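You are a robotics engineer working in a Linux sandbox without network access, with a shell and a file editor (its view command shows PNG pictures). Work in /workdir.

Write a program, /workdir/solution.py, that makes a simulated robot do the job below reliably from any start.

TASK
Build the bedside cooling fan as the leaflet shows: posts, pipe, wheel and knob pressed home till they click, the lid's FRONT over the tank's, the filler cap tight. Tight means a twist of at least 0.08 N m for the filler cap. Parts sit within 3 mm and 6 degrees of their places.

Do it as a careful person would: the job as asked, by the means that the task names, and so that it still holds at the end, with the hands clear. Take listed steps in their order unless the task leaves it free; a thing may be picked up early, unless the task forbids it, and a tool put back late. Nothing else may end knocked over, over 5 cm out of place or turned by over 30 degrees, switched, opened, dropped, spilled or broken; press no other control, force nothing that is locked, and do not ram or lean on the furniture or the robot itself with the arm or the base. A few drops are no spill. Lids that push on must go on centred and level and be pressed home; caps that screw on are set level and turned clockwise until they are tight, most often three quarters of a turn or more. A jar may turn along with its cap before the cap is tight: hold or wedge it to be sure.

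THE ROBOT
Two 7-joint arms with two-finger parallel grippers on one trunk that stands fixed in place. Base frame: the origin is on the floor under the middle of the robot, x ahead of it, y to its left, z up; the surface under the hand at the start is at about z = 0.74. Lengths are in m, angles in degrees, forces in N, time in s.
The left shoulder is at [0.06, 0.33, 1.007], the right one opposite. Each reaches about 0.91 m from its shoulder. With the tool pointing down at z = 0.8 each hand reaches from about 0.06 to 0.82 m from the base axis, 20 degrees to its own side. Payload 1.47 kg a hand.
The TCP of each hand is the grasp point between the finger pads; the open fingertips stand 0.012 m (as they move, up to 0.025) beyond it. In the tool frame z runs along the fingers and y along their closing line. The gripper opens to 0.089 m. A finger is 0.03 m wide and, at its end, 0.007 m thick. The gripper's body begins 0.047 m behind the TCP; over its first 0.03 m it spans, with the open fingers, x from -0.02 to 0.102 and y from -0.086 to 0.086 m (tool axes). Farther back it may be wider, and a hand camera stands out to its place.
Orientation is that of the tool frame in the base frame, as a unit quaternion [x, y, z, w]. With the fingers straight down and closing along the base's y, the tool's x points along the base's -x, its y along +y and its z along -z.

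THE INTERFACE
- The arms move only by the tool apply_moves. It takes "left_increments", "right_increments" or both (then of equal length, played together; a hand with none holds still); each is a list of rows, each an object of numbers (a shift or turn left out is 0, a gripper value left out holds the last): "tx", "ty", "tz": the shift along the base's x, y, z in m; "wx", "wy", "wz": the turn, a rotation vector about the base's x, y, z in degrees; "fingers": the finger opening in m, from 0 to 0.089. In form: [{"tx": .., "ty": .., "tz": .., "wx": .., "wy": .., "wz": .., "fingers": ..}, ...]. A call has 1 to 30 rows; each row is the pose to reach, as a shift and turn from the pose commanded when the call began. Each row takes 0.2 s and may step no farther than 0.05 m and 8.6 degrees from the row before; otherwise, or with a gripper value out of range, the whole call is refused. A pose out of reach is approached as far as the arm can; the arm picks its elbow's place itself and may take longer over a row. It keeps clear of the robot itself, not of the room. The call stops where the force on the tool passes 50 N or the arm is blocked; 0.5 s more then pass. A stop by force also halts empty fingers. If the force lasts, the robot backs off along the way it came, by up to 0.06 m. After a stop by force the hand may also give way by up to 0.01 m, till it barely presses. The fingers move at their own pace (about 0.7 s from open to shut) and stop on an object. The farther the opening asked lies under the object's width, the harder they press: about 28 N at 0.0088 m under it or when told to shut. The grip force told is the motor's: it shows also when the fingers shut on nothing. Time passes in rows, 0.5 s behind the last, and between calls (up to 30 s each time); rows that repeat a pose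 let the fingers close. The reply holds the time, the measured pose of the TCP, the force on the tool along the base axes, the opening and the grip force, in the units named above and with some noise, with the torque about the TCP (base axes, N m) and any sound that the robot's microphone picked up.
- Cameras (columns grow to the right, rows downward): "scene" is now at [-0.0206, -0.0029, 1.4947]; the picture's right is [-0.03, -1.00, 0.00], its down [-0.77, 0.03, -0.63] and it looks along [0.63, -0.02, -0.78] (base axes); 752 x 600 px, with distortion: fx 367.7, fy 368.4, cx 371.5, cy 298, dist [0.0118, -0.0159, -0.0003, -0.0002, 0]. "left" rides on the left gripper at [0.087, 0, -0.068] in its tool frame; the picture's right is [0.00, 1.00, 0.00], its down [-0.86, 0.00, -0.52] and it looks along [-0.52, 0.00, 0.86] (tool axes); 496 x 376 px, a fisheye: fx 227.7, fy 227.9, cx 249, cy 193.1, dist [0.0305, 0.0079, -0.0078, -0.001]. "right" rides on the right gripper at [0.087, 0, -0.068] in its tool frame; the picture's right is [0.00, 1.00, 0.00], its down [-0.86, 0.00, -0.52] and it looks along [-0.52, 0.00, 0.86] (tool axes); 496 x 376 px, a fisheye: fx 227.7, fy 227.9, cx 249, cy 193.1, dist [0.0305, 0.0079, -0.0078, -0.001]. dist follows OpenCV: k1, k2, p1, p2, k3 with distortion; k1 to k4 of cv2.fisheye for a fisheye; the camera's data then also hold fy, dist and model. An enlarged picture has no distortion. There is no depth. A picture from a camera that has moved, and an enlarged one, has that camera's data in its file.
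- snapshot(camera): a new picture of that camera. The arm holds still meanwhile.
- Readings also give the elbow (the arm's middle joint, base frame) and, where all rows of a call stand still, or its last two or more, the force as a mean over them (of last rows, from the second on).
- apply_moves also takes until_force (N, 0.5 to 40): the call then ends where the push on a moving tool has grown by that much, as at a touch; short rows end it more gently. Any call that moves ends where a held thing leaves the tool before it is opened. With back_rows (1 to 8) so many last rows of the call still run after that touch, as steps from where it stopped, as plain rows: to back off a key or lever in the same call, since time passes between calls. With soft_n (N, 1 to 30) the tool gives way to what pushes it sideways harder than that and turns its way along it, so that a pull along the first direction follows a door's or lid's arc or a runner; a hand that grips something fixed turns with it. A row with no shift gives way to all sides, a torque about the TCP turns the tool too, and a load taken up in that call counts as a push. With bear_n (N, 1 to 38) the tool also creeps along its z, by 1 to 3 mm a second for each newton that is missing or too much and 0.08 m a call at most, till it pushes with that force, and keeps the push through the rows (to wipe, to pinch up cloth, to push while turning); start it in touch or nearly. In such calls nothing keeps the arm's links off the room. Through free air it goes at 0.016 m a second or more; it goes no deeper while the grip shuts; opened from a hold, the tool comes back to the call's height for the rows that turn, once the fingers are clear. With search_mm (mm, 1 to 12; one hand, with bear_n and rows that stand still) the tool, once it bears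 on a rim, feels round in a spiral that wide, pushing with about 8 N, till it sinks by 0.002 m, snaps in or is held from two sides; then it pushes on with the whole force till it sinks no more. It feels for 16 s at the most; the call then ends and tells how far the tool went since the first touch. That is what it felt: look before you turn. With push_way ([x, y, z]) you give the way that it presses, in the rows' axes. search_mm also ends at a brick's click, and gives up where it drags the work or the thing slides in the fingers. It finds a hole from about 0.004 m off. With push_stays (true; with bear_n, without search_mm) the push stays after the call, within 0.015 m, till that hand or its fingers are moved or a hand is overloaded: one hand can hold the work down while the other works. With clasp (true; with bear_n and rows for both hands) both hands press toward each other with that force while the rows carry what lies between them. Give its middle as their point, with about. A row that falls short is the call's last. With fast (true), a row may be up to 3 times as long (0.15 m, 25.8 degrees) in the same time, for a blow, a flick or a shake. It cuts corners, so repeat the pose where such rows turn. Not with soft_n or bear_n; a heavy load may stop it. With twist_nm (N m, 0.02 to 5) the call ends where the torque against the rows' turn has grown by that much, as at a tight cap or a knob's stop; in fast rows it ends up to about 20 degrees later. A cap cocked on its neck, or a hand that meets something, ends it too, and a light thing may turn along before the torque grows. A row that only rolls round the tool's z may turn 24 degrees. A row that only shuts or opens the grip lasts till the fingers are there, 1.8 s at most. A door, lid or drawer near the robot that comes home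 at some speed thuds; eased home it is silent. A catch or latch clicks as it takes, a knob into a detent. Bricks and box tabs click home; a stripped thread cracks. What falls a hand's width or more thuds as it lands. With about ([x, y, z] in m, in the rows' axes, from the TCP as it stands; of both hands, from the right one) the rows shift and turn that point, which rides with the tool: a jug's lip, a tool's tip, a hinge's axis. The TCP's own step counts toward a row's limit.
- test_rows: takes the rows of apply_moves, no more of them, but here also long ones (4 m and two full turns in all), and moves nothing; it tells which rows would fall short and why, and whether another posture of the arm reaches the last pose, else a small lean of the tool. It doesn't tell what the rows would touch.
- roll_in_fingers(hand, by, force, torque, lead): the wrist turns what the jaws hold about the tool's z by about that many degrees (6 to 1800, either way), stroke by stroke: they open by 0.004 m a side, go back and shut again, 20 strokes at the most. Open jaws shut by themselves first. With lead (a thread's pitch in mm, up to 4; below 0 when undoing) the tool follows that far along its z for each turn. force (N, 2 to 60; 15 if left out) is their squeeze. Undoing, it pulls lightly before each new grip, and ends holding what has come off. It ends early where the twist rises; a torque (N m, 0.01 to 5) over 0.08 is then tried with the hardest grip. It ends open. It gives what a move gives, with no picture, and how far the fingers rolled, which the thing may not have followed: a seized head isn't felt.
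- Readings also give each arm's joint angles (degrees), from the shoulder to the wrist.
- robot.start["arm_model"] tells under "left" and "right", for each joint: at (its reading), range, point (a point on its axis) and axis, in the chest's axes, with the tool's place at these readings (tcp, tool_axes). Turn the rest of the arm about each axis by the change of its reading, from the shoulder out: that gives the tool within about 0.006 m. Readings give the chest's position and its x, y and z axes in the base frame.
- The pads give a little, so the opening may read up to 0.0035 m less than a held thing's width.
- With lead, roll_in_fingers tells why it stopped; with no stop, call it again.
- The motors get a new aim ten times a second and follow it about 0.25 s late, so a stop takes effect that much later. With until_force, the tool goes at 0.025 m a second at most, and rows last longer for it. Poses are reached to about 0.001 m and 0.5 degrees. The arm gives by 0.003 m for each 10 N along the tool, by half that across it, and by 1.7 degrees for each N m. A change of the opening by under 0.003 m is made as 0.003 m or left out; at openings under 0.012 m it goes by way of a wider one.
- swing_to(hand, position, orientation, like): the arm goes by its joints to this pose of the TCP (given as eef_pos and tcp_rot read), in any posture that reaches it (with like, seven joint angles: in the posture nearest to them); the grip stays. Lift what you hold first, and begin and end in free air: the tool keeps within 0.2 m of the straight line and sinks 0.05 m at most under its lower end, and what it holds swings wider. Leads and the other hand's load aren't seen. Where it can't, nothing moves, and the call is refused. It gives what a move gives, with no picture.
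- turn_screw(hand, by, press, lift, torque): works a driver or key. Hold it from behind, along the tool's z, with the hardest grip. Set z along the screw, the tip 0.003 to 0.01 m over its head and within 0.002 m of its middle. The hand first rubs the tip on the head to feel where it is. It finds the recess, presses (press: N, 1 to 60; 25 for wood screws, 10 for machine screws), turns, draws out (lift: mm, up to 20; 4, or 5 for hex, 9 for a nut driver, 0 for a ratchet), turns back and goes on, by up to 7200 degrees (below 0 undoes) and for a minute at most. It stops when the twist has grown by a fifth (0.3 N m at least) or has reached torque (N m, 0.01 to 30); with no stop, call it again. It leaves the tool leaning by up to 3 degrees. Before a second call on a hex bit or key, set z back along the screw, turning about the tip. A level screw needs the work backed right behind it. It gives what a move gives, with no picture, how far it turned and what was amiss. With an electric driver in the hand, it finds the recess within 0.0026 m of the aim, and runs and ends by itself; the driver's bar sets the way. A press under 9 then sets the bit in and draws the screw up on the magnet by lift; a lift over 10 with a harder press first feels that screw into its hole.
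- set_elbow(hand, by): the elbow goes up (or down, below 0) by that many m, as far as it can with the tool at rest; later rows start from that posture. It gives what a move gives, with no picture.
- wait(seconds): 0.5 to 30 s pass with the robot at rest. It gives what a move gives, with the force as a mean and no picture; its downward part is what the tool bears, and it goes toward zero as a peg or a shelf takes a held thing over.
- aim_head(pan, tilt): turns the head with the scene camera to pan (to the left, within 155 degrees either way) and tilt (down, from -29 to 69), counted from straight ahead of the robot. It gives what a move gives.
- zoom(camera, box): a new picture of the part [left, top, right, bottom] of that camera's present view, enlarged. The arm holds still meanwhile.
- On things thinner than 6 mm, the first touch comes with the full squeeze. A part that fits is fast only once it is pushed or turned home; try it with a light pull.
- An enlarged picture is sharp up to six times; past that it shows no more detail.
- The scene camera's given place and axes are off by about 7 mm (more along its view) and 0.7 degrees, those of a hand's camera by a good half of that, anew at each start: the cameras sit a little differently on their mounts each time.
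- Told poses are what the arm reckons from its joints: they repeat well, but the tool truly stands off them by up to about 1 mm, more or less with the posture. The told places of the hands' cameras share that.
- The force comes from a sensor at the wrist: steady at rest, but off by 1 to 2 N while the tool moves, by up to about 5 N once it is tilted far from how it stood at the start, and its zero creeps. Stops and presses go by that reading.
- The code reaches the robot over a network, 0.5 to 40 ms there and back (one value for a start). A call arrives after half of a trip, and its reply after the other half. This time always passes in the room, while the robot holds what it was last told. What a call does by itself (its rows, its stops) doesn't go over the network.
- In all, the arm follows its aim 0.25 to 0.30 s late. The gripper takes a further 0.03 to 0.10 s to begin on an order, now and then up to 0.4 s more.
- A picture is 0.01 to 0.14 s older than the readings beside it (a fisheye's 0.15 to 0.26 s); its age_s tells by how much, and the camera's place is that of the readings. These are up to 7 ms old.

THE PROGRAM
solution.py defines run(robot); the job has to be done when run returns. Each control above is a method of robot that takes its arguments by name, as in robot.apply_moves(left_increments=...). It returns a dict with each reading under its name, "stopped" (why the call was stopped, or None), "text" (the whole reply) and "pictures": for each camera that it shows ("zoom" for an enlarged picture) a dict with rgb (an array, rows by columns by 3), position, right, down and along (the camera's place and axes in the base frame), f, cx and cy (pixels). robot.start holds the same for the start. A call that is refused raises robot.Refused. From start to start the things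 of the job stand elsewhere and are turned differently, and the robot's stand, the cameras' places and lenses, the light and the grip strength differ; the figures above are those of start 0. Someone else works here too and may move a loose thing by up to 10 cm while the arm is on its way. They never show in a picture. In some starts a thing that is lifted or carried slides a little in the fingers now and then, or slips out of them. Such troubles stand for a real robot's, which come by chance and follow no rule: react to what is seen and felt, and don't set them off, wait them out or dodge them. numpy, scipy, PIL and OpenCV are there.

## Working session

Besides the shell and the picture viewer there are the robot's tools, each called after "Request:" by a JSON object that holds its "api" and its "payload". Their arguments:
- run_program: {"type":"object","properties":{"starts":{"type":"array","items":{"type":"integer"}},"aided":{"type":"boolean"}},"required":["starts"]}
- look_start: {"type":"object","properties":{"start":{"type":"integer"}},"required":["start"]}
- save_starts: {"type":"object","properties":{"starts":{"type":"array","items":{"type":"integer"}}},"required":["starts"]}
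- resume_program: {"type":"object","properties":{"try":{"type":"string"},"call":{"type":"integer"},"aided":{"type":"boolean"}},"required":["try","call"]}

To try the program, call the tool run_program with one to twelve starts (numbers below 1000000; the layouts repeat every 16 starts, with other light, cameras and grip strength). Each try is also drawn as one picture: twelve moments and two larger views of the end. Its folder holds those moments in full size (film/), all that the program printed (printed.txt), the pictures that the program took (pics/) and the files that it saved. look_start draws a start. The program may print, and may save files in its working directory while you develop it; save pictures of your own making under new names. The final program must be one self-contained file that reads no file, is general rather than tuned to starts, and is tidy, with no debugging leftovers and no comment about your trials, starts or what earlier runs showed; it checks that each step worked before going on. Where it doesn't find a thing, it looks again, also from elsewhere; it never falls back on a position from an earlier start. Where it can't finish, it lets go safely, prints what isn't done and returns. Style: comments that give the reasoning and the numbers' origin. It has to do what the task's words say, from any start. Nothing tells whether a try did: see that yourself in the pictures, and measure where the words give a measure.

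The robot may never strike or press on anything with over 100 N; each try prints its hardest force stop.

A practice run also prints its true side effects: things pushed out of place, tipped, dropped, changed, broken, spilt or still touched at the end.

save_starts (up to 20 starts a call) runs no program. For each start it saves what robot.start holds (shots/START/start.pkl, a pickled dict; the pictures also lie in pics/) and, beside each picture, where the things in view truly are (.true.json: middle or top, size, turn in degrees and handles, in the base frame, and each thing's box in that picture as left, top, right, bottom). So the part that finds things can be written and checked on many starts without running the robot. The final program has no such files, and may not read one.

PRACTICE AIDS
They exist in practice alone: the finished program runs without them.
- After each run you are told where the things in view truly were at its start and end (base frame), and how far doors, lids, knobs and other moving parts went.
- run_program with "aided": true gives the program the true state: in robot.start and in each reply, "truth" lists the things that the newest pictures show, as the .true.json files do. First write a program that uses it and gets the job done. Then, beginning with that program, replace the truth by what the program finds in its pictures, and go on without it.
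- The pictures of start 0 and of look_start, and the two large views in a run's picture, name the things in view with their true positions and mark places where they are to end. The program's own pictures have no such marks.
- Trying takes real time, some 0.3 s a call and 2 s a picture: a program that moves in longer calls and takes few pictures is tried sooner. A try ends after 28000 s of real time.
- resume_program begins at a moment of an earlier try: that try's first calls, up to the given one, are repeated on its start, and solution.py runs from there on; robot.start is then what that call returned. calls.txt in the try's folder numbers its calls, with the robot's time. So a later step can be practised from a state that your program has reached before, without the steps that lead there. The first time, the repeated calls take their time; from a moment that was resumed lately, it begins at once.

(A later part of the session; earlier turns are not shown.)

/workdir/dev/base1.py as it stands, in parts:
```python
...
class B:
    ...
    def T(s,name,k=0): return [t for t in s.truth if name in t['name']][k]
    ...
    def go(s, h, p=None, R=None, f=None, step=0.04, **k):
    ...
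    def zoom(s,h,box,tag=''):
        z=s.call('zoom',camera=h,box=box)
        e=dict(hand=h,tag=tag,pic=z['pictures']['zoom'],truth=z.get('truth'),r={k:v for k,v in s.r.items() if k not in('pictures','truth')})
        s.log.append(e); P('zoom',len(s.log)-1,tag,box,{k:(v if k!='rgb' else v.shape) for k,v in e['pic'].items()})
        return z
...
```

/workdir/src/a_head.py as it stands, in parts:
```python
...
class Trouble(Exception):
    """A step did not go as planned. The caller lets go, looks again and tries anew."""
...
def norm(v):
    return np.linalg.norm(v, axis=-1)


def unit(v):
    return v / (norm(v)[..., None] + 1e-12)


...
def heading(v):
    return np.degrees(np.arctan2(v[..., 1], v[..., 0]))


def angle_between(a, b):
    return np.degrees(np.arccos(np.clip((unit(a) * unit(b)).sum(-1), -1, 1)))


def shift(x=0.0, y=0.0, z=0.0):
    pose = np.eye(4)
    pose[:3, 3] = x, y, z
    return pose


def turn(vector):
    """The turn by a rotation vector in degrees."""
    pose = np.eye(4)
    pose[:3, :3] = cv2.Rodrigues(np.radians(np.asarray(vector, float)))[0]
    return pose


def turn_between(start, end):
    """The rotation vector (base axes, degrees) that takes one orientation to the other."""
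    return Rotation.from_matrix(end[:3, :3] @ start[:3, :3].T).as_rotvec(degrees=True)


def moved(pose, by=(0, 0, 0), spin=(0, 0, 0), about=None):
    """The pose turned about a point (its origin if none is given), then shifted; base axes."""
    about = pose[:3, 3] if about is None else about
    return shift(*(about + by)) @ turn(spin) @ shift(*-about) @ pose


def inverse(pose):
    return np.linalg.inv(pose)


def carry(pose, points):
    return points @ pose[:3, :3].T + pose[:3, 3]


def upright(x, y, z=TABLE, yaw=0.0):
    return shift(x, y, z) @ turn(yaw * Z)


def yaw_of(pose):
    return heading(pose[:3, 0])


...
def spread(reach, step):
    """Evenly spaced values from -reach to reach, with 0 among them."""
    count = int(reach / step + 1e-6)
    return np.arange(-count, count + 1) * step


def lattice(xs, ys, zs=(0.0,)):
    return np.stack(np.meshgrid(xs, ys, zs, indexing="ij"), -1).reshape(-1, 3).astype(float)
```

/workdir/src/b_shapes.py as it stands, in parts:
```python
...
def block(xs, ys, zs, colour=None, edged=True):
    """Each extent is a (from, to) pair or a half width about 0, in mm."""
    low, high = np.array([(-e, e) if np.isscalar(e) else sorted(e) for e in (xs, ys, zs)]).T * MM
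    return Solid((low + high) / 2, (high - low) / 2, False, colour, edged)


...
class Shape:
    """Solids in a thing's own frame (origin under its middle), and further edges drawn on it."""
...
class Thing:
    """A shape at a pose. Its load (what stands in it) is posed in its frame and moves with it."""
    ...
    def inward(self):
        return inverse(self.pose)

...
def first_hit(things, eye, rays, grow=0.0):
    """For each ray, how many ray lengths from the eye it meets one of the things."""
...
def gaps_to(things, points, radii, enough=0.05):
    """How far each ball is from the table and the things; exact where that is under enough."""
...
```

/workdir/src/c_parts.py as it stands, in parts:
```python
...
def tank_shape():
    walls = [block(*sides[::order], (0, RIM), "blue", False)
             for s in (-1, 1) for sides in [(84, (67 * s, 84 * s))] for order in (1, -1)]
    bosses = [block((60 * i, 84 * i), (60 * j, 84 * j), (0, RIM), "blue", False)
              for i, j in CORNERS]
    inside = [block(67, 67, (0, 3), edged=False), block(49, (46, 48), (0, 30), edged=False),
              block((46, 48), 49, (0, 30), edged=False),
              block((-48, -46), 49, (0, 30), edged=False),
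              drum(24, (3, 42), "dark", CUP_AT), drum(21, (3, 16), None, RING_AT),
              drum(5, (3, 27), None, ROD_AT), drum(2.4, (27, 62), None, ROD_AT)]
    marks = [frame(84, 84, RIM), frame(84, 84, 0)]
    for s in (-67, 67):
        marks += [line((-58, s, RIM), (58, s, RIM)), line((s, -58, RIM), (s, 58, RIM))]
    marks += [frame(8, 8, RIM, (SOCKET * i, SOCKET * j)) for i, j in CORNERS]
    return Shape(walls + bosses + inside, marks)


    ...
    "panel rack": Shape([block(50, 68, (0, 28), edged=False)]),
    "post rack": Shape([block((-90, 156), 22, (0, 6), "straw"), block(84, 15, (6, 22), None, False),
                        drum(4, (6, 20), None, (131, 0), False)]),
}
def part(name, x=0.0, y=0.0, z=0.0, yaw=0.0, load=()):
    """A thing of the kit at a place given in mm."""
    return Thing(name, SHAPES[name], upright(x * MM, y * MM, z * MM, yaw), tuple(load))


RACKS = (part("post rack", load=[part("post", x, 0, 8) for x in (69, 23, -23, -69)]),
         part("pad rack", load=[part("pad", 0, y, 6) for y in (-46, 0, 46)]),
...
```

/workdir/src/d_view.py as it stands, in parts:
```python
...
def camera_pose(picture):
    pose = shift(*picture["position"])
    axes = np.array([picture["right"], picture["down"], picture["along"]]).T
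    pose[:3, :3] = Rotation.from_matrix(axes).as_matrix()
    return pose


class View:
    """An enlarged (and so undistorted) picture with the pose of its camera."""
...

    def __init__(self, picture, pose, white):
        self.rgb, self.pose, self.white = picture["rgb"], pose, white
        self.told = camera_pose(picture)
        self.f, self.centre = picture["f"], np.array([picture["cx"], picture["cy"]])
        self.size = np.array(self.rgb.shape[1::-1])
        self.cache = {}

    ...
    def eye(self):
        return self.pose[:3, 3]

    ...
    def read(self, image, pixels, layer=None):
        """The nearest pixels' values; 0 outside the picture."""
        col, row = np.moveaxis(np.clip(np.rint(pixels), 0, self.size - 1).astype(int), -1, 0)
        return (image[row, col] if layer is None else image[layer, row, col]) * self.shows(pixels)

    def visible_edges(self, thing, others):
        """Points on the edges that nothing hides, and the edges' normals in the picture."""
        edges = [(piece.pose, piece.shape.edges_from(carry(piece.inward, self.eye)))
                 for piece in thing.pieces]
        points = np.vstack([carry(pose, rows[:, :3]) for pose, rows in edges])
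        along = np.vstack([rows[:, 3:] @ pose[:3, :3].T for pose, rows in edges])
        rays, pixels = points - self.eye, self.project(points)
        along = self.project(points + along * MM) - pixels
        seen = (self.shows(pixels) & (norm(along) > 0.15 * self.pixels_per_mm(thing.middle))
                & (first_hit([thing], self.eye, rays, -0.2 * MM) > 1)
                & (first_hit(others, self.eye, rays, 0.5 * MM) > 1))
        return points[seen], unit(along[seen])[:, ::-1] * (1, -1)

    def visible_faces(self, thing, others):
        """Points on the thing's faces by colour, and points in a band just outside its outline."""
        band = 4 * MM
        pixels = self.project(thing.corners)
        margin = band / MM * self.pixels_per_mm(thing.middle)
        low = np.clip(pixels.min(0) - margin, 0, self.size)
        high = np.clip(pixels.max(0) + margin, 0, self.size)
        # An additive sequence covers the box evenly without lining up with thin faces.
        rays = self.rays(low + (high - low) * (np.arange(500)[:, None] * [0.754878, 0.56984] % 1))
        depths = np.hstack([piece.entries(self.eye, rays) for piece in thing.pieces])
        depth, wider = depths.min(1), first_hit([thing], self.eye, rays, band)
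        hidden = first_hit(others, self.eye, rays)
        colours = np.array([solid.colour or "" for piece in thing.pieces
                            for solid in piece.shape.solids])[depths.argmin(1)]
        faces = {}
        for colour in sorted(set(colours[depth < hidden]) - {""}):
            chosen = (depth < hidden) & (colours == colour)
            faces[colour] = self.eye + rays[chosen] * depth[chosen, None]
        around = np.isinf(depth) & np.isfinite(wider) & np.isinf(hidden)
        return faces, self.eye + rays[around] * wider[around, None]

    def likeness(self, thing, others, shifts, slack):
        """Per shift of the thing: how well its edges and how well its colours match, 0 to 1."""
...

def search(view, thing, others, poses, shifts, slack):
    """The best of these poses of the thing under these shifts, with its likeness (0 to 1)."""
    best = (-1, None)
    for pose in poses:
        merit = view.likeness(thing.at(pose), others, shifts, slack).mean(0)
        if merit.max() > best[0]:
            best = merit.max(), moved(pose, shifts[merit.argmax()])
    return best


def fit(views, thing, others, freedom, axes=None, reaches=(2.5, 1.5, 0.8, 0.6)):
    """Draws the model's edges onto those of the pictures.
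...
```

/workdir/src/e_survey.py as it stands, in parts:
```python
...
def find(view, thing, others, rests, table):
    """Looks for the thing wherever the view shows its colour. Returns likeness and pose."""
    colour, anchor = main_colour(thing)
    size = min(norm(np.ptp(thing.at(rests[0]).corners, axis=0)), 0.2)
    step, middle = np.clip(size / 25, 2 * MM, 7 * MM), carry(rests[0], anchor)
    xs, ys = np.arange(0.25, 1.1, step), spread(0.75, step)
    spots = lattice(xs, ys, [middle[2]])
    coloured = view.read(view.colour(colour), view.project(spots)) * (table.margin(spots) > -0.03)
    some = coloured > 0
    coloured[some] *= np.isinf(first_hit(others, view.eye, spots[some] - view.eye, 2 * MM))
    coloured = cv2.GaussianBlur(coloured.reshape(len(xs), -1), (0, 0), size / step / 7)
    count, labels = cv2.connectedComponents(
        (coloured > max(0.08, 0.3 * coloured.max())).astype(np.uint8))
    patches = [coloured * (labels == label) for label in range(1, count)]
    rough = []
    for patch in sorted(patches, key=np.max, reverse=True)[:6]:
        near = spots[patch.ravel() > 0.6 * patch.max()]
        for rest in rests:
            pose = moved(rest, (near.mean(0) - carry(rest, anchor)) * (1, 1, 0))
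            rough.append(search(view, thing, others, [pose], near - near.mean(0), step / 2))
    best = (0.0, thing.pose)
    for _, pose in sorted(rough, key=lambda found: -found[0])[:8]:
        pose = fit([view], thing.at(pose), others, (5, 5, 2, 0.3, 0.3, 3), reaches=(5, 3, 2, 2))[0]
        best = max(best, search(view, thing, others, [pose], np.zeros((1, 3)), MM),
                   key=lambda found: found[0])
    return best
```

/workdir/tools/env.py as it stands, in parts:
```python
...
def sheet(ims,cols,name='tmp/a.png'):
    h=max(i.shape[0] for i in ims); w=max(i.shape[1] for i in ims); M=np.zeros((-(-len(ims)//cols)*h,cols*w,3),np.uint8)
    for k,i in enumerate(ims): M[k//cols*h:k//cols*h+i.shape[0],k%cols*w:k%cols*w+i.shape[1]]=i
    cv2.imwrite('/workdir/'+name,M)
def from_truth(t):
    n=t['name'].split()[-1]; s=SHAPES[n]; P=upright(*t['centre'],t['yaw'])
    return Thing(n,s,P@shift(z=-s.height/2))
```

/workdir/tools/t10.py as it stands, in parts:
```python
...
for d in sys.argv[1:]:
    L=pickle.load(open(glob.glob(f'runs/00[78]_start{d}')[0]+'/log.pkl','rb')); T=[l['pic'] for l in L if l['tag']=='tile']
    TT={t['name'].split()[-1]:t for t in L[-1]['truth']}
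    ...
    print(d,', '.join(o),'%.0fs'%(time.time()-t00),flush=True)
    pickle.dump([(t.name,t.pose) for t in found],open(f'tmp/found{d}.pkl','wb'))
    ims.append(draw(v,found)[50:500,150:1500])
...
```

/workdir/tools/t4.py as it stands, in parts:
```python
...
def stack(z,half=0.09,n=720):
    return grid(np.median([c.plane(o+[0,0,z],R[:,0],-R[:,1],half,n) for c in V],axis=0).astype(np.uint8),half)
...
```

View /workdir/tmp/a.png

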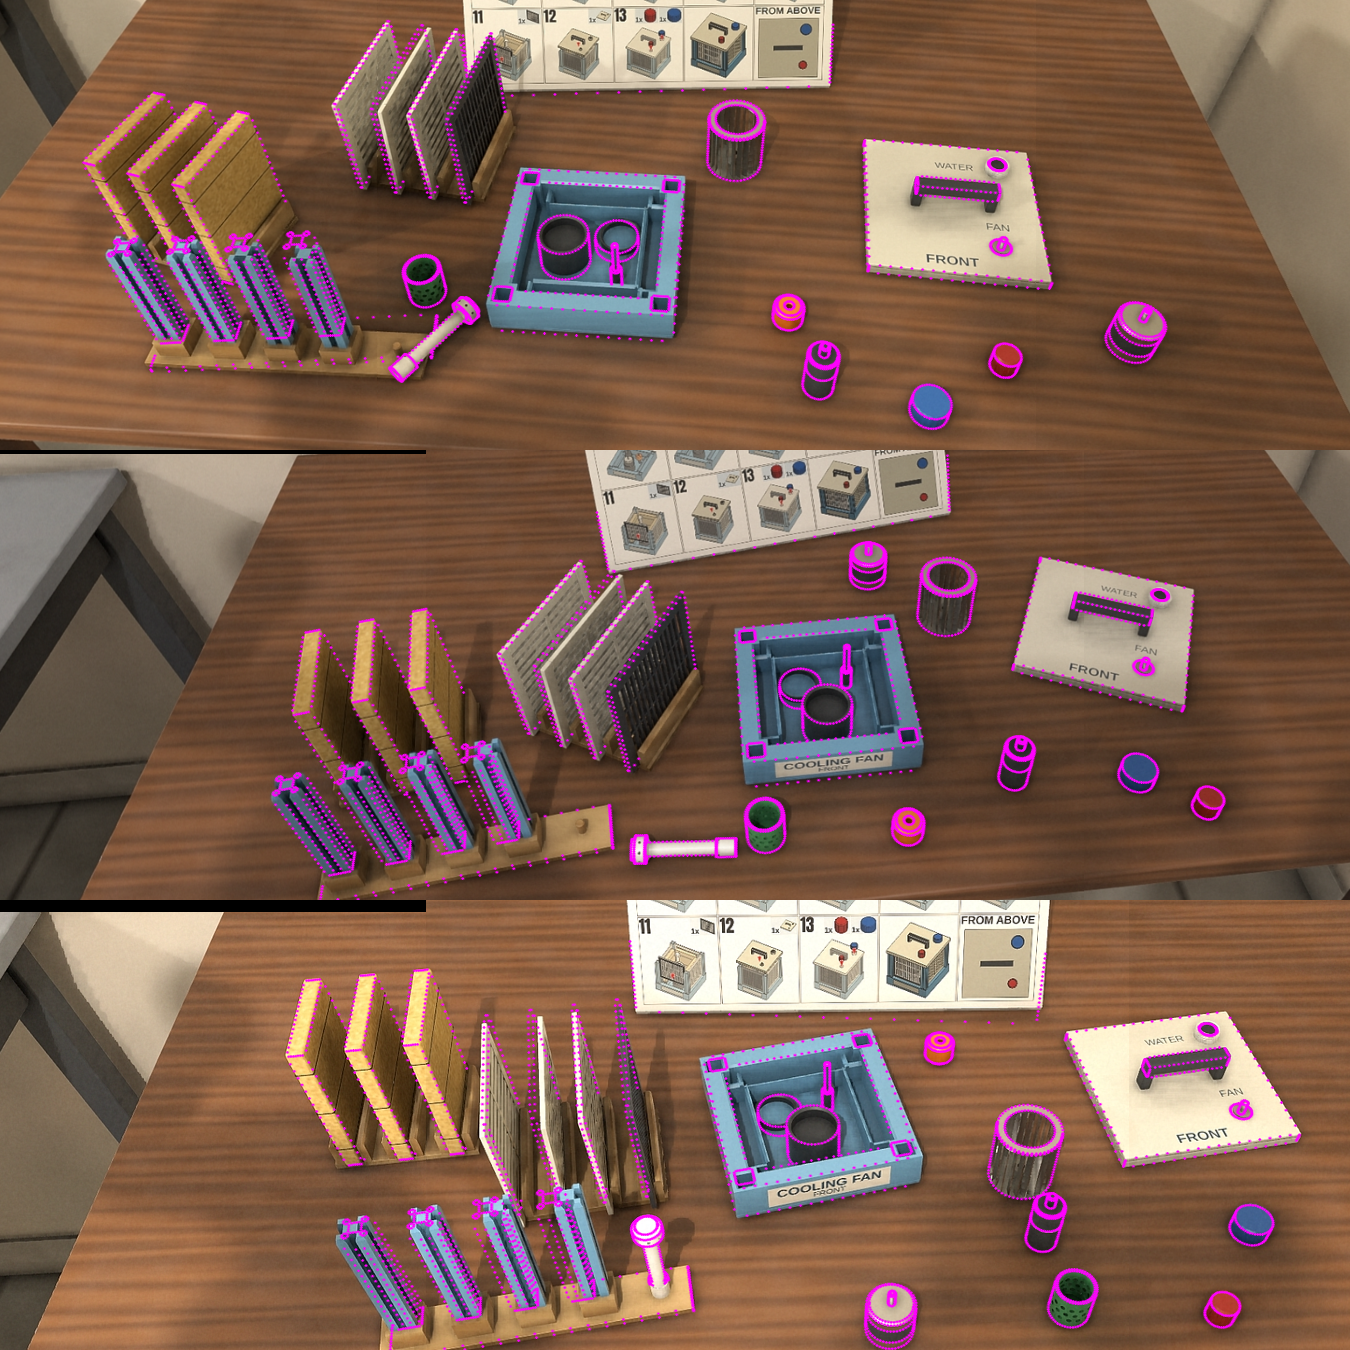

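```bash
cd /workdir; sed -i 's/(69, 23, -23, -69)/(75, 25, -25, -75)/; s/block((-90, 156), 22, (0, 6), "straw"), block(84, 15/block((-100, 150), 22, (0, 6), "straw"), block(90, 15/; s/(131, 0), False/(125, 0), False/; s/frame(84, 84, 0)/frame(84, 84, 4)/' src/c_parts.py
export OMP_NUM_THREADS=1; (python3 tools/t10.py 17 18 20 23 24 > tmp/o1.txt &  python3 tools/t10.py 25 28 30 19 21 29 > tmp/o2.txt; wait); cat tmp/o1.txt tmp/o2.txt | sed -E 's/ [0-9]s//g'; cat tools/kin0.py | head -30
```

```text
17 leafl 0.82, tank 0.77 [9] yaw0, lid 0.86 [10] yaw1, post  0.69, pad r 0.84, panel 0.68, baske 0.87 [6], float 0.84 [7], knob 0.84, cap 0.89, wheel 0.75 [9], motor 0.85 [10], pump 0.75 [8], pipe 0.79 [6] 20s
18 leafl 0.80, tank 0.74 [15] yaw0, lid 0.83 [13] yaw1, post  0.76, pad r 0.83, panel 0.70, baske 0.86 [11], float 0.83 [14], knob 0.80, cap 0.88, wheel 0.76 [15], motor 0.82 [13], pump 0.76 [14], pipe 0.80 [18] 21s
20 leafl 0.73, tank 0.73 [30] yaw1, lid 0.84 [26] yaw1, post  0.74, pad r 0.75, panel 0.68, baske 0.85 [25], float 0.83 [24], knob 0.81, cap 0.85, wheel 0.75 [30], motor 0.82 [25], pump 0.73 [22], pipe 0.77 [28] 22s
23 leafl 0.81, tank 0.73 [14] yaw0, lid 0.76 [18] yaw-1, post  0.70, pad r 0.81, panel 0.64, baske 0.86 [14], float 0.81 [21], knob 0.77, cap 0.86, wheel 0.75 [17], motor 0.82 [17], pump 0.74 [13], pipe 0.54 [14] 26s
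24 leafl 0.75, tank 0.74 [8] yaw-1, lid 0.81 [9] yaw0, post  0.78, pad r 0.82, panel 0.65, baske 0.83 [8], float 0.81 [9], knob 0.78, cap 0.85, wheel 0.73 [9], motor 0.81 [7], pump 0.74 [9], pipe 0.77 [8] 25s
25 leafl 0.78, tank 0.76 [7] yaw1, lid 0.86 [11] yaw1, post  0.81, pad r 0.83, panel 0.69, baske 0.86 [7], float 0.82 [7], knob 0.80, cap 0.85, wheel 0.74 [7], motor 0.82 [5], pump 0.75 [6], pipe 0.79 [4] 21s
28 leafl 0.80, tank 0.76 [10] yaw0, lid 0.86 [10] yaw-0, post  0.81, pad r 0.84, panel 0.71, baske 0.88 [9], float 0.84 [9], knob 0.83, cap 0.90, wheel 0.75 [9], motor 0.84 [11], pump 0.77 [9], pipe 0.84 [12] 23s
30 leafl 0.66, tank 0.77 [14] yaw-0, lid 0.83 [12] yaw-1, post  0.79, pad r 0.86, panel 0.72, baske 0.87 [15], float 0.86 [16], knob 0.81, cap 0.88, wheel 0.78 [18], motor 0.83 [22], pump 0.79 [13], pipe 0.81 [18] 23s
19 leafl 0.86, tank 0.78 [14] yaw0, lid 0.83 [17] yaw1, post  0.75, pad r 0.83, panel 0.71, baske 0.84 [15], float 0.83 [16], knob 0.81, cap 0.89, wheel 0.75 [18], motor 0.84 [20], pump 0.75 [17], pipe 0.79 [17] 22s
21 leafl 0.80, tank 0.75 [9] yaw0, lid 0.82 [11] yaw0, post  0.75, pad r 0.83, panel 0.75, baske 0.86 [10], float 0.82 [10], knob 0.79, cap 0.86, wheel 0.76 [11], motor 0.82 [13], pump 0.72 [11], pipe 0.76 [10] 22s
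29 leafl 0.77, tank 0.72 [6] yaw-2, lid 0.78 [4] yaw-0, post  0.68, pad r 0.77, panel 0.65, baske 0.86 [2], float 0.78 [6], knob 0.78, cap 0.85, wheel 0.75 [3], motor 0.82 [2], pump 0.70 [2], pipe 0.73 [12] 24s
import pickle, numpy as np
from scipy.spatial.transform import Rotation as Rot
np.set_printoptions(precision=4, suppress=True, linewidth=200)
for s in (0,5,13):
  d=pickle.load(open(f'shots/{s}/start.pkl','rb'))
  for h in ('left','right'):
    m=d['arm_model'][h]
    P=np.array(m['point']);A=np.array(m['axis']);t=np.array(m['tcp']);R=np.array(m['tool_axes']).T
    for j in range(7):
        Q=Rot.from_rotvec(A[j]/np.linalg.norm(A[j])*np.radians(-m['at'][j])).as_matrix()
        P[j+1:]=(P[j+1:]-P[j])@Q.T+P[j];A[j+1:]=A[j+1:]@Q.T;t=Q@(t-P[j])+P[j];R=Q@R
    print(s,h,m['at'])
    if s==0: print(np.hstack([P,A]),t,R)
for s in range(16):
  d=pickle.load(open(f'shots/{s}/start.pkl','rb'))
  o=[]
  for h in ('left','right'):
    p=d['pictures'][h];R=Rot.from_quat(d[h+'_tcp_rot']).as_matrix()
    o+=[R.T@(p['position']-d[h+'_eef_pos']),R.T@p['along'],p['f'],p['rgb'].shape[:2]]
  p=d['pictures']['scene']
  print(s,*o,p['position'],p['f'],p['rgb'].shape)
```

```bash
cd /workdir; python3 tools/kin0.py | sed -n '1,11p;27,32p' | cut -c1-230; python3 - <<'E'
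import pickle
d=pickle.load(open('/workdir/shots/0/start.pkl','rb')); print(d['arm_model']['left']['range']); print(d['arm_model']['right']['point'][1])
import sys; sys.path.insert(0,'/workdir/tools')
from env import *
L=pickle.load(open('/workdir/runs/007_start23/log.pkl','rb'))
a=[l['pic']['rgb'][...,::-1] for l in L if l['tag'].endswith('pipe')]+[cv2.resize(L[0]['pic']['rgb'][260:508,504:752,::-1],None,fx=2,fy=2)]
L=pickle.load(open('/workdir/runs/007_start19/log.pkl','rb'))
sheet(a+[l['pic']['rgb'][...,::-1] for l in L if l['tag'].endswith('pipe')],3)
E
```

```text
0 left [39.23, -15.45, -14.42, 122.99, -3.99, 72.04, -153.46]
[[ 0.06    0.33    0.      0.      0.     -1.    ]
 [ 0.06    0.33    0.     -0.      1.      0.    ]
 [ 0.0599  0.33    0.293   0.      0.     -1.    ]
 [ 0.1125  0.33    0.293  -0.0001  1.     -0.    ]
 [ 0.035   0.33    0.6355  0.     -0.     -1.    ]
 [ 0.035   0.33    0.6355 -0.0002  1.     -0.0001]
 [-0.041   0.33    0.7325  0.     -0.     -1.    ]] [-0.0411  0.33    0.8823] [[-1.      0.0003 -0.    ]
 [-0.0003 -1.      0.    ]
 [-0.      0.      1.    ]]
0 right [80.73, -30.72, -46.03, 116.89, -21.57, 85.9, -139.29]
2 [ 0.0858 -0.0007 -0.0662] [-0.5169 -0.0009  0.856 ] 227.7 (376, 496) [ 0.0865  0.0002 -0.0674] [-0.5169  0.0003  0.8561] 227.7 (376, 496) [-0.0196  0.0123  1.4973] 401.9 (600, 752, 3)
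3 [ 0.0859  0.0006 -0.0666] [-0.5175 -0.0001  0.8557] 227.7 (376, 496) [ 0.0866 -0.0004 -0.0683] [-0.5164  0.0009  0.8563] 227.7 (376, 496) [-0.0209  0.0089  1.495 ] 339.2 (600, 752, 3)
4 [ 0.0871  0.0007 -0.0663] [-0.515   0.001   0.8572] 227.7 (376, 496) [ 0.0861 -0.0002 -0.0683] [-0.5149  0.0005  0.8573] 227.7 (376, 496) [-0.0194  0.0002  1.4964] 353.8 (600, 752, 3)
5 [ 0.0871  0.001  -0.0663] [-0.5185 -0.0006  0.8551] 227.7 (376, 496) [ 0.0863 -0.0004 -0.0681] [-0.5187  0.0005  0.855 ] 227.7 (376, 496) [-0.0208 -0.0022  1.4944] 324.4 (600, 752, 3)
6 [ 0.0859  0.0002 -0.0666] [-0.5174 -0.0015  0.8558] 227.7 (376, 496) [ 0.0866 -0.0003 -0.0681] [-0.5174 -0.0012  0.8557] 227.7 (376, 496) [-0.0205 -0.0037  1.4948] 374.7 (600, 752, 3)
7 [ 0.0871 -0.0004 -0.0667] [-0.5161 -0.0004  0.8566] 227.7 (376, 496) [ 0.0865  0.0001 -0.0679] [-0.5156 -0.0002  0.8568] 227.7 (376, 496) [-0.0207 -0.0011  1.4945] 352.1 (600, 752, 3)
[[-175.0, 175.0], [-116.0, 118.0], [-175.0, 175.0], [-3.0, 181.0], [-175.0, 175.0], [-95.0, 178.0], [-175.0, 175.0]]
[0.06, -0.33, 0.0]
```

View /workdir/tmp/a.png

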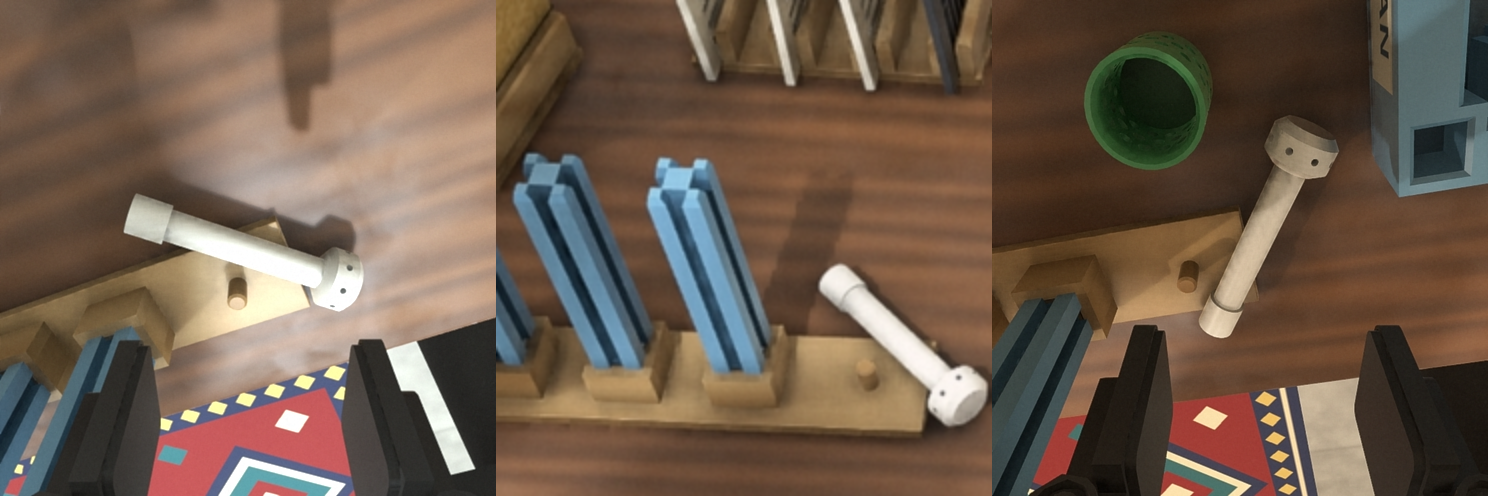

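```bash
cd /workdir; cat > src/f_arm.py <<'E'
# ---------------------------------------------------------------------------------------------
# The arms
# ---------------------------------------------------------------------------------------------

DOWN = turn(180 * X)  # fingers down, camera on the far side: the wrist is then in mid-range
MOUNT = shift(0.087, 0, -0.068) @ turn(-31.15 * Y) @ turn(90 * Z)  # the camera in the tool frame
# From the arm model: the links, and where the wrist's centre lies behind and beside the TCP.
UPPER_ARM, FOREARM, WRIST_BEHIND, WRIST_BESIDE = 0.2977, 0.3512, 0.247, 0.076
FULL_STRETCH = UPPER_ARM + FOREARM - 0.012
# The arm gives 0.7 mm for each newton; a light touch is this much above the sensor's noise.
GIVE, TOUCH = 0.7 * MM, 5.0


def fingertip(opening):
    """How far the tips stand beyond the TCP. The fingers swing on links 55 mm long."""
    return np.sqrt(0.055 ** 2 - (opening / 2 - 0.009) ** 2) - 0.0299


def finger_shape(opening):
    """The fingers as they hide things from their own camera."""
    half, tip = opening / 2 / MM, fingertip(opening) / MM
    return Shape([block(x, (half * s, (half + thick) * s), (tip - far, tip - near), edged=False)
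                  for s in (-1, 1)
                  for x, thick, near, far in ((15, 7, 0, 40), (8, 13, 8, 50), (14, 24, 45, 75))])


def hand_balls(opening):
    """The hand as balls in the tool frame: rows of x, y, z, radius and the gap wished for."""
    half, tip = opening / 2 / MM, fingertip(opening) / MM
    side = [(x, half + 3.3, tip - back, 3.3, 6)  # pad
            for x in (-12, -6, 0, 6, 12) for back in (3.3, 11, 20, 36)]
    side += [(x, half + 9.5, tip - back, 3, 6) for x in (-5, 5) for back in (11, 19, 29, 40)]
    side += [(0, half + 10, tip - 58, 14, 12), (0, half + 36, tip - 76, 15, 15)]  # links
    side += [(0, 28, -73, 26, 20), (0, 18, -110, 37, 20), (0, 14, -155, 41, 25)]  # body
    side += [(87, 10, -80, 19, 20), (55, 10, -95, 18, 20), (-42, 10, -98, 20, 20)]  # camera, box
    side += [(0, 0, -200, 46, 30), (0, 0, -250, 52, 30)]
    return np.vstack([side, np.array(side) * (1, -1, 1, 1, 1)]) * MM


def held_balls(held):
    """A held thing (posed in the tool frame) as a cloud of points."""
    cloud = held.shape.middle + lattice(*[spread(0.5, 0.25)] * 3) * held.shape.size
    return np.c_[carry(held.pose, cloud), np.tile((0, 20 * MM), (len(cloud), 1))]


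class Arm:
    def __init__(self, robot, side):
        self.robot, self.side, self.reply = robot, side, robot.start
        self.sign = 1 if side == "left" else -1
        self.shoulder = np.array([0.06, 0.33 * self.sign, 1.007])
        self.correction = None  # of the camera's told place, once it is calibrated
        self.white = np.array([215.0, 205.0, 180.0])  # the lid's colour in a usual light
        self.parked = False
        self.held = None  # the thing in the fingers, posed in the tool frame
        self.sounds = ""

    def call(self, control, **arguments):
        self.reply = getattr(self.robot, control)(**arguments)
        self.sounds += " ".join(str(self.reply[key]) for key in self.reply if "sound" in key)
        return self.reply

    def reading(self, name):
        return np.array(self.reply[f"{self.side}_{name}"], float)

    @property
    def pose(self):
        pose = shift(*self.reading("eef_pos"))
        pose[:3, :3] = Rotation.from_quat(self.reading("tcp_rot")).as_matrix()
        return pose

    @property
    def opening(self):
        return float(self.reading("width"))

    @property
    def force(self):
        return self.reading("contact_force")

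    # What the arm can reach, and what is in its way

    def posture(self, tools):
        """For many tool poses: wrist and elbow (at its highest), and the strain (1 at a limit)."""
        across, axis = tools[:, :3, 0], tools[:, :3, 2]
        behind = tools[:, :3, 3] - WRIST_BEHIND * axis
        elbow = self.shoulder + 0.1 * Z
        for _ in range(3):
            back = elbow - behind
            beside = unit(back - (back * axis).sum(1)[:, None] * axis)
            wrist = behind + WRIST_BESIDE * beside
            stretch, out = norm(wrist - self.shoulder), unit(wrist - self.shoulder)
            along = (UPPER_ARM ** 2 - FOREARM ** 2 + stretch ** 2) / (2 * stretch)
            rise = np.sqrt(np.maximum(UPPER_ARM ** 2 - along ** 2, 0))
            elbow = self.shoulder + along[:, None] * out + rise[:, None] * unit(Z - out[:, 2:] * out)
        # The last joint ends at 175 degrees. With the tool in line with the forearm's axis
        # (13 degrees off the line from the elbow) the wrist would have to flip.
        roll, bend = angle_between(beside, -across), angle_between(wrist - elbow, axis) + 13
        strain = np.max([(stretch - 0.57) / (FULL_STRETCH - 0.57), (0.3 - stretch) / 0.08,
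                         (roll / 160) ** 2, (50 - bend) / 30, (bend - 125) / 30], axis=0)
        return wrist, elbow, strain

    def room(self, tools, balls, things):
        """Per tool pose: the least share of its wished gap that any ball of hand or arm has."""
        wrist, elbow, _ = self.posture(tools)
        links = [wrist + share * (elbow - wrist) for share in (0, 0.2, 0.45, 0.7)]
        points = np.hstack([np.einsum("nij,kj->nki", tools[:, :3, :3], balls[:, :3])
                            + tools[:, None, :3, 3], np.stack(links, 1)])
        radii, wished = np.vstack([balls[:, 3:], np.tile((0.055, 0.04), (len(links), 1))]).T
        return np.minimum(gaps_to(things, points, radii, 0.04) / wished, 1).min(1)

    def polar(self, pose):
        """Bearing, distance and height from the shoulder; lean (two angles) and twist of the tool.

        Paths that are straight in these terms go round the shoulder and never wind the wrist up.
        """
        way = pose[:3, 3] - self.shoulder
        local = turn(-heading(way) * Z) @ pose
        lean = unit(np.cross(-Z, local[:3, 2])) * angle_between(-Z, local[:3, 2])
        return np.array([heading(way), norm(way[:2]), pose[2, 3], *lean[:2],
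                         yaw_of(turn(-lean) @ local)])

    def from_polar(self, bearing, distance, height, lean_x, lean_y, twist):
        return (upright(*self.shoulder[:2], height, bearing) @ shift(distance)
                @ turn((lean_x, lean_y, 0)) @ turn(twist * Z) @ DOWN)

    def route(self, goal, things, opening):
        """The lowest way up, across and down to the goal that keeps clear of the things."""
        balls = np.vstack([hand_balls(opening)] + ([held_balls(self.held)] if self.held else []))
        start, end = self.polar(self.pose), self.polar(goal)
        best = (-np.inf, None)
        for rise, pull in itertools.product(np.arange(0, 0.31, 0.03), (0, 0.04, 0.1, 0.18)):
            price = 1.5 * rise + pull
            if 1 - price < best[0]:
                continue
            corners = np.array([start, start, end, end])
            corners[1:3, 1] = np.minimum(corners[1:3, 1], corners[:, 1].max() - pull)
            corners[1:3, 2] = corners[:, 2].max() + rise
            path = [self.pose]
            for a, b in zip(corners, corners[1:]):
                count = int(np.ceil(norm((b - a) / (3, 0.03, 0.03, 6, 6, 6.5))))
                path += [self.from_polar(*row) for row in np.linspace(a, b, count + 1)[1:]]
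            tools = np.array(path)
            room, strain = self.room(tools, balls, things), self.posture(tools)[2]
            # The ends are given; a path is judged by how much tighter it gets than they are.
            merit = 1 + min(room.min() - min(room[0], room[-1]), 0) - price
            if (strain.max() <= max(1, strain[0], strain[-1]) + 0.02 and merit > best[0]
                    and room.min() > min(0.1, room[0] - 0.1)):
                best = merit, path[1:]
        if best[1] is None:
            raise Trouble(f"the {self.side} hand has no free way")
        return best[1]

    # Moving

    def play(self, rows, **options):
        """Plays rows of shift, turn and (if there is a seventh number) opening."""
        keys = ("tx", "ty", "tz", "wx", "wy", "wz", "fingers")
        rows = [dict(zip(keys, map(float, row))) for row in rows]
        self.parked = False
        return self.call("apply_moves", **{f"{self.side}_increments": rows}, **options)["stopped"]

    def follow(self, path, opening=None, **options):
        """Goes through the poses, a row each. Returns why it was stopped, if it was."""
        for poses in np.array_split(np.array(path), -(-len(path) // 30)):
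            start = self.pose
            stopped = self.play([[*(pose - start)[:3, 3], *turn_between(start, pose)]
                                 + ([] if opening is None else [opening]) for pose in poses],
                                **options)
            if stopped:
                return stopped
        return None

    def glide(self, goal, step=0.015, **options):
        """Goes straight to the goal."""
        start = self.pose
        way, spin = (goal - start)[:3, 3], turn_between(start, goal)
        count = int(max(norm(way) / step, norm(spin) / 6)) + 1
        return self.follow([moved(start, share * way, share * spin)
                            for share in np.arange(1, count + 1) / count], **options)

    def travel(self, goal, things, opening=None):
        path = self.route(goal, things, self.opening if opening is None else opening)
        stopped = self.follow(path + [goal], opening)
        if stopped or norm((self.pose - goal)[:3, 3]) > 0.015:
            raise Trouble(f"the {self.side} hand did not arrive: {stopped or 'out of reach'}")

    def settle(self, goal, point=np.zeros(3)):
        """Goes to the goal, and corrects until that point of the tool is within 0.4 mm of its."""
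        self.glide(goal)
        for _ in range(3):
            miss = carry(goal, point) - carry(self.pose, point)
            if norm(miss[:2]) < 0.4 * MM:
                break
            self.play([[*miss, 0, 0, 0]])

    def feel_to(self, goal, force=TOUCH, step=0.004):
        """Goes slowly toward the goal till it is touched. Returns how far it stays short."""
        for _ in range(4):
            start = self.pose
            stopped = self.glide(goal, step, until_force=force)
            # Noise or a passing brush stops the call too; a real obstacle stops it again at once.
            if not stopped or norm((self.pose - start)[:3, 3]) < MM:
                break
        return norm((self.pose - goal)[:3, 3])

    def press(self, force, travel, done=lambda: False):
        """Pushes straight down, up to that force and by travel at most, and eases off again."""
        start, rest, aim = self.pose[:3, 3], self.force, np.zeros(3)
        # The arm gives about its shoulder and elbow, so a push from below also drives the tool
        # outward. Aiming back along that line, and away from what side force is left, keeps
        # the push straight.
        levers = start - np.array([self.shoulder, self.reading("elbow")])
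        way = np.cross(np.cross(levers, Z), levers).sum(0)
        way /= -way[2]
        for _ in range(30):
            push = self.force - rest
            if done() or push[2] > force - 1 or start[2] - self.pose[2, 3] > travel:
                break
            step = way * np.clip((force - push[2]) * GIVE, MM, 5 * MM)
            step[:2] += 0.15 * MM * push[:2] * (norm(push[:2]) > 1)
            aim += step
            if self.play([[*(step * share), 0, 0, 0] for share in (0.5, 1)]):
                return
        sag = aim - (self.pose[:3, 3] - start)
        self.play([[*(-sag * share), 0, 0, 0] for share in (0.3, 0.7, 1)])

    def fingers(self, opening):
        self.play([[0, 0, 0, 0, 0, 0, opening]])

    def park(self, things):
        """Out to the side: clear of the other arm, and of the scene camera's view."""
        if self.parked:
            return
        goal = self.from_polar(40 * self.sign, 0.355, 1.1, 0, 0, 0)
        if things:
            self.travel(goal, things)
        # By the joints, so that each turn of work starts from the same posture, elbow up.
        self.call("swing_to", hand=self.side, position=goal[:3, 3].tolist(),
                  orientation=Rotation.from_matrix(goal[:3, :3]).as_quat().tolist(),
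                  like=[-40, -20, 0, 115, 0, 80, 0])
        self.parked = True

    # Seeing

    def look(self, points):
        """An enlarged picture from the hand's camera that takes in these points."""
        self.call("wait", seconds=0.6)  # the picture is up to 0.26 s old and the arm still settles
        lens = self.robot.start["pictures"][self.side]
        local = carry(inverse(self.pose @ MOUNT), points)
        pixels = lens["f"] * np.radians(angle_between(local, Z))[:, None] * unit(local[:, :2])
        pixels = np.clip(pixels, -170, 170)  # 43 degrees off the axis; past that it grows coarse
        middle = (pixels.min(0) + pixels.max(0)) / 2 + (lens["cx"], lens["cy"])
        half = max(np.ptp(pixels, axis=0).max() / 2 + 8, 40)
        middle = np.clip(middle, half, np.array(lens["rgb"].shape[1::-1]) - half)
        box = np.r_[middle - half, middle + half].astype(int).tolist()
        picture = self.robot.zoom(camera=self.side, box=box)["pictures"]["zoom"]
        # The camera's axes are told more finely than the tool's.
        tool = camera_pose(picture) @ inverse(MOUNT)
        tool[:3, 3] = self.pose[:3, 3]
        correction = np.eye(4) if self.correction is None else self.correction
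        return View(picture, tool @ MOUNT @ correction, self.white,
                    [Thing("fingers", finger_shape(self.opening), tool)])


E
python3 - <<'E'
s=open('/workdir/src/d_view.py').read()
s=s.replace('''    def __init__(self, picture, pose, white):
        self.rgb, self.pose, self.white = picture["rgb"], pose, white
        self.told = camera_pose(picture)
''','''    def __init__(self, picture, pose, white, in_front=()):
        self.rgb, self.pose, self.white, self.in_front = picture["rgb"], pose, white, in_front
''')
s=s.replace('first_hit(others, self.eye, rays, 0.5 * MM)','first_hit([*others, *self.in_front], self.eye, rays, 0.5 * MM)').replace('hidden = first_hit(others, self.eye, rays)','hidden = first_hit([*others, *self.in_front], self.eye, rays)')
s=s.replace('def search(view, thing','def search(views, thing').replace('''merit = view.likeness(thing.at(pose), others, shifts, slack).mean(0)''','''merit = np.mean([view.likeness(thing.at(pose), others, shifts, slack) for view in views],
                        axis=(0, 1))''')
s+='''def locate(views, thing, others, reach, freedom, axes=None, spins=((0, 0, 0),)):
    """Finds the thing near its pose: within reach (mm along the axes), under one of the spins.

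    Returns the thing as found and its likeness.
    """
    axes = shift(*thing.middle) if axes is None else axes
    rotation, pivot = axes[:3, :3], axes[:3, 3]
    step = max(max(reach) / 8, 1)
    shifts = lattice(*(spread(r, step) for r in reach)) * MM @ rotation.T
    poses = [moved(thing.pose, spin=rotation @ spin, about=pivot) for spin in spins]
    pose = search(views, thing, others, poses, shifts, 0.7 * step * MM)[1]
    pose = fit(views, thing.at(pose), others, freedom, pose @ thing.inward @ axes)[0]
    return thing.at(pose), likeness_of(views, thing.at(pose), others)


def likeness_of(views, thing, others):
    return search(views, thing, others, [thing.pose], np.zeros((1, 3)), MM)[0]


'''
open('/workdir/src/d_view.py','w').write(s)
s=open('/workdir/src/e_survey.py').read()
s=s.replace('search(view, thing, others, [pose], near','search([view], thing, others, [pose], near')
s=s.replace('''        best = max(best, search(view, thing, others, [pose], np.zeros((1, 3)), MM),
                   key=lambda found: found[0])''','''        best = max(best, (likeness_of([view], thing.at(pose), others), pose), key=lambda f: f[0])''')
open('/workdir/src/e_survey.py','w').write(s)
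E
```

```text
(no output)
```

```bash
cd /workdir; cat > src/g_plan.py <<'E'
# ---------------------------------------------------------------------------------------------
# The leaflet's steps, and choosing a grip
# ---------------------------------------------------------------------------------------------

@dataclass
class Handling:
    """How a kind of part is held and fitted, in mm."""
    width: float  # between the pads
    height: float  # of the grip point over the part's foot
    depth: float  # of the fingertips past the grip point
    symmetry: int  # the part fits as well after a turn by so many degrees
    entry: float  # how far above its seat it first meets its guide
    drop: float = 0  # it may slide the last so many mm by itself, where fingers have no room
    clicks: bool = False
    offsets: tuple = (0,)  # of the grip point along the part
    leans: tuple = (0, 5, 10, 15, 20, 26, 33, 41, 50, 60, 75, 90, -10, -20, -33, -45, -90)


HANDLING = {
    "basket": Handling(34, 31, 5, 15, 9, drop=3),
    "pump": Handling(27, 44, 7, 15, 34, drop=3),
    "float": Handling(27.6, 13, 7, 15, 35, drop=6),
    "motor": Handling(40, 30, 6, 15, 16, drop=3),
    # The pipe is held by its tube from the side, so that the pads pass under its head.
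    "pipe": Handling(12, 52, 7, 15, 12, clicks=True, leans=(58, 66, 75, 90, -58, -75, -90)),
    "wheel": Handling(58, 53, 10, 15, 14, clicks=True),
    "pad": Handling(14.8, 124, 14, 180, 20, offsets=(0, -15, -30)),
    "post": Handling(20, 124, 14, 90, 18, clicks=True, offsets=(0, -4, 4)),
    "panel": Handling(4.3, 111, 8, 180, 120, drop=17, offsets=(0, 15, -15, -30)),
    "grille": Handling(4.3, 111, 8, 180, 120, offsets=(0, 15, -15, -30)),
    "lid": Handling(14, 37.5, 12, 360, 8),
    "knob": Handling(23.7, 11, 6, 15, 11, clicks=True),
    "cap": Handling(32.8, 10, 5, 15, 6),
}


@dataclass
class Step:
    """A part, the part that it goes onto, and its seat in the frame of that one."""
    name: str
    host: str
    seat: np.ndarray


def step(name, host, x, y, z, yaw=0):
    return Step(name, host, upright(x * MM, y * MM, z * MM, yaw))


SIDES = ((0, 1, 0), (1, 0, 90), (-1, 0, 90))  # back, right, left
STEPS = [
    step("basket", "tank", *RING_AT, 7),
    step("pump", "basket", 0, 0, 2),
    step("float", "tank", *ROD_AT, 27),
    step("motor", "tank", *CUP_AT, 26),
    step("pipe", "pump", 0, 0, 50),
    step("wheel", "motor", 0, 0, 39),
    *(step("pad", "tank", 57 * x, 57 * y, 20, yaw) for x, y, yaw in SIDES),
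    *(step("post", "tank", SOCKET * x, SOCKET * y, 22) for x, y in CORNERS),
    *(step("panel", "tank", SOCKET * x, SOCKET * y, RIM, yaw) for x, y, yaw in SIDES),
    step("grille", "tank", 0, -SOCKET, RIM),
    step("lid", "tank", 0, 0, 152),
    step("knob", "lid", *SPINDLE_AT, 14),
    step("cap", "lid", *NECK_AT, 17),
]

# The fingers open so much wider than the part to take it, and to let it go.
TAKING_PLAY, LEAVING_PLAY = 14 * MM, 6 * MM
STAND_BACK = 0.07  # from here the hand's camera has the whole part in view
LIFT = 0.04  # the racks hold their parts 22 mm deep


@dataclass
class Plan:
    merit: float
    arm: Arm
    grip: np.ndarray  # the tool in the part's frame
    source: np.ndarray  # the part where it is and where it goes, each turned to suit the grip
    target: np.ndarray


def grips(name):
    """The tool's poses in the part's frame, each with a price: straight and centred is best."""
    handling = HANDLING[name]
    back = fingertip(handling.width * MM) - handling.depth * MM
    ways = list(itertools.product((0, 180) if name == "lid" else (0,),
                                  handling.offsets, handling.leans))
    poses = [turn(yaw * Z) @ shift(offset * MM, 0, handling.height * MM) @ DOWN @ turn(lean * Y)
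             @ shift(z=-back) for yaw, offset, lean in ways]
    return np.array(poses), np.array([abs(lean) / 90 + abs(offset) / 120 for _, offset, lean in ways])


def rate_end(arm, name, pose, things, play, lift, drop):
    """Per grip: the best merit of holding the part at this pose, and the turned pose that has it."""
    handling = HANDLING[name]
    turned = np.array([pose @ turn(yaw * Z) for yaw in range(0, 360, handling.symmetry)])
    tools = (turned[None] @ grips(name)[0][:, None]).reshape(-1, 4, 4)
    stations = (shift(z=drop) @ tools, shift(z=drop + 0.02) @ tools,
                tools @ shift(z=-STAND_BACK), shift(z=lift) @ tools)
    strain = np.max([arm.posture(station)[2] for station in stations], axis=0)
    room, reached = np.zeros(len(tools)), strain < 1
    if reached.any():
        balls = hand_balls(handling.width * MM + play)
        room[reached] = np.min([arm.room(station[reached], balls, things) for station in stations], 0)
    merit = np.where(room > 0.1, 2 * room - room ** 2 - 0.6 * np.maximum(strain, 0) ** 3
                     - 0.1 * strain, -np.inf).reshape(-1, len(turned))
    return merit.max(1), turned[merit.argmax(1)]


def plan_move(arms, thing, target, things, lift, drop):
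    """The best way to bring the thing to the target in one grip, or None."""
    poses, prices = grips(thing.name)
    plans = []
    for arm in arms:
        taking, sources = rate_end(arm, thing.name, thing.pose, things, TAKING_PLAY, LIFT, 0)
        leaving, targets = rate_end(arm, thing.name, target, things, LEAVING_PLAY, lift, drop)
        merit = taking + leaving - prices
        k = merit.argmax()
        if np.isfinite(merit[k]):
            plans.append(Plan(merit[k], arm, poses[k], sources[k], targets[k]))
    return max(plans, key=lambda plan: plan.merit, default=None)


E
cat > tools/t11.py <<'E'
from env import *
def world(d):
    L=pickle.load(open(glob.glob(f'runs/00[78]_start{d}')[0]+'/log.pkl','rb')); T=from_truth(L[-1]['truth'][0])
    F=dict(pickle.load(open(f'tmp/found{d}.pkl','rb'))); R={r.name:r for r in RACKS}
    c=(T.pose-F['tank'])[:3,3]*(1,1,0); W={}
    for n,P in F.items():
        P=moved(P,c)
        if n not in('pipe','leaflet'): P=upright(*P[:2,3],yaw=yaw_of(P))
        W[n]=(R.get(n) or part(n)).at(P)
    return W
if __name__=='__main__':
  class R: start={}
  arms=[Arm(R,'left'),Arm(R,'right')]
  for d in (17,18,19,20,21,23,24,25,28,29,30):
    W=world(d); o=[]; t0=time.time()
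    for st in STEPS[:6]:
        t=W.pop(st.name); host=[p for p in W['tank'].pieces if p.name==st.host][0]; tgt=host.pose@st.seat; h=HANDLING[st.name]
        p=plan_move(arms,t,tgt,list(W.values()),(h.entry+25)*MM,h.drop*MM)
        o.append(st.name+(' NONE' if p is None else ' %s %.0f %.2f'%(p.arm.side[0],np.degrees(np.arctan2(p.grip[0,2],-p.grip[2,2])),p.merit)))
        W['tank']=replace(W['tank'],load=W['tank'].load+(t.at(W['tank'].inward@tgt),))
    print(d,', '.join(o),'%.1fs'%(time.time()-t0))
E
python3 tools/t11.py
```

```text
17 basket l 0 1.96, pump l 0 1.95, float l 5 1.92, motor r 10 1.85, pipe r 90 0.02, wheel r 15 1.83 3.0s
18 basket l 10 1.85, pump l 10 1.87, float l 10 1.71, motor l 5 1.94, pipe r 58 1.18, wheel r 26 1.70 2.4s
19 basket l 0 1.98, pump l 0 2.00, float l 0 2.00, motor r 10 1.86, pipe NONE, wheel r 15 1.78 3.0s
20 basket l 10 1.85, pump r 20 1.51, float l 10 1.77, motor l 5 1.93, pipe r 75 0.20, wheel r 15 1.78 2.3s
21 basket r 0 2.00, pump r 0 2.00, float r 0 1.99, motor r 15 1.79, pipe r 90 0.21, wheel r 0 1.99 3.1s
23 basket l 5 1.90, pump l 5 1.91, float r 5 1.90, motor r 0 2.00, pipe NONE, wheel r 0 1.97 2.9s
24 basket r 20 1.72, pump r 20 1.65, float r 15 1.65, motor r 10 1.87, pipe r 75 0.18, wheel r 10 1.84 2.0s
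25 basket l 5 1.90, pump l 5 1.90, float l 10 1.79, motor l 0 1.95, pipe r 90 0.13, wheel r 5 1.93 2.8s
28 basket l 0 2.00, pump l 5 1.94, float r 5 1.89, motor l 0 1.99, pipe r 58 1.16, wheel r 10 1.89 2.9s
29 basket r 5 1.90, pump r 5 1.89, float r 10 1.82, motor r 0 2.00, pipe r -58 1.13, wheel r 0 1.98 2.8s
30 basket r 20 1.71, pump r 20 1.63, float r 15 1.61, motor r 41 0.89, pipe NONE, wheel r 20 1.76 2.0s
```

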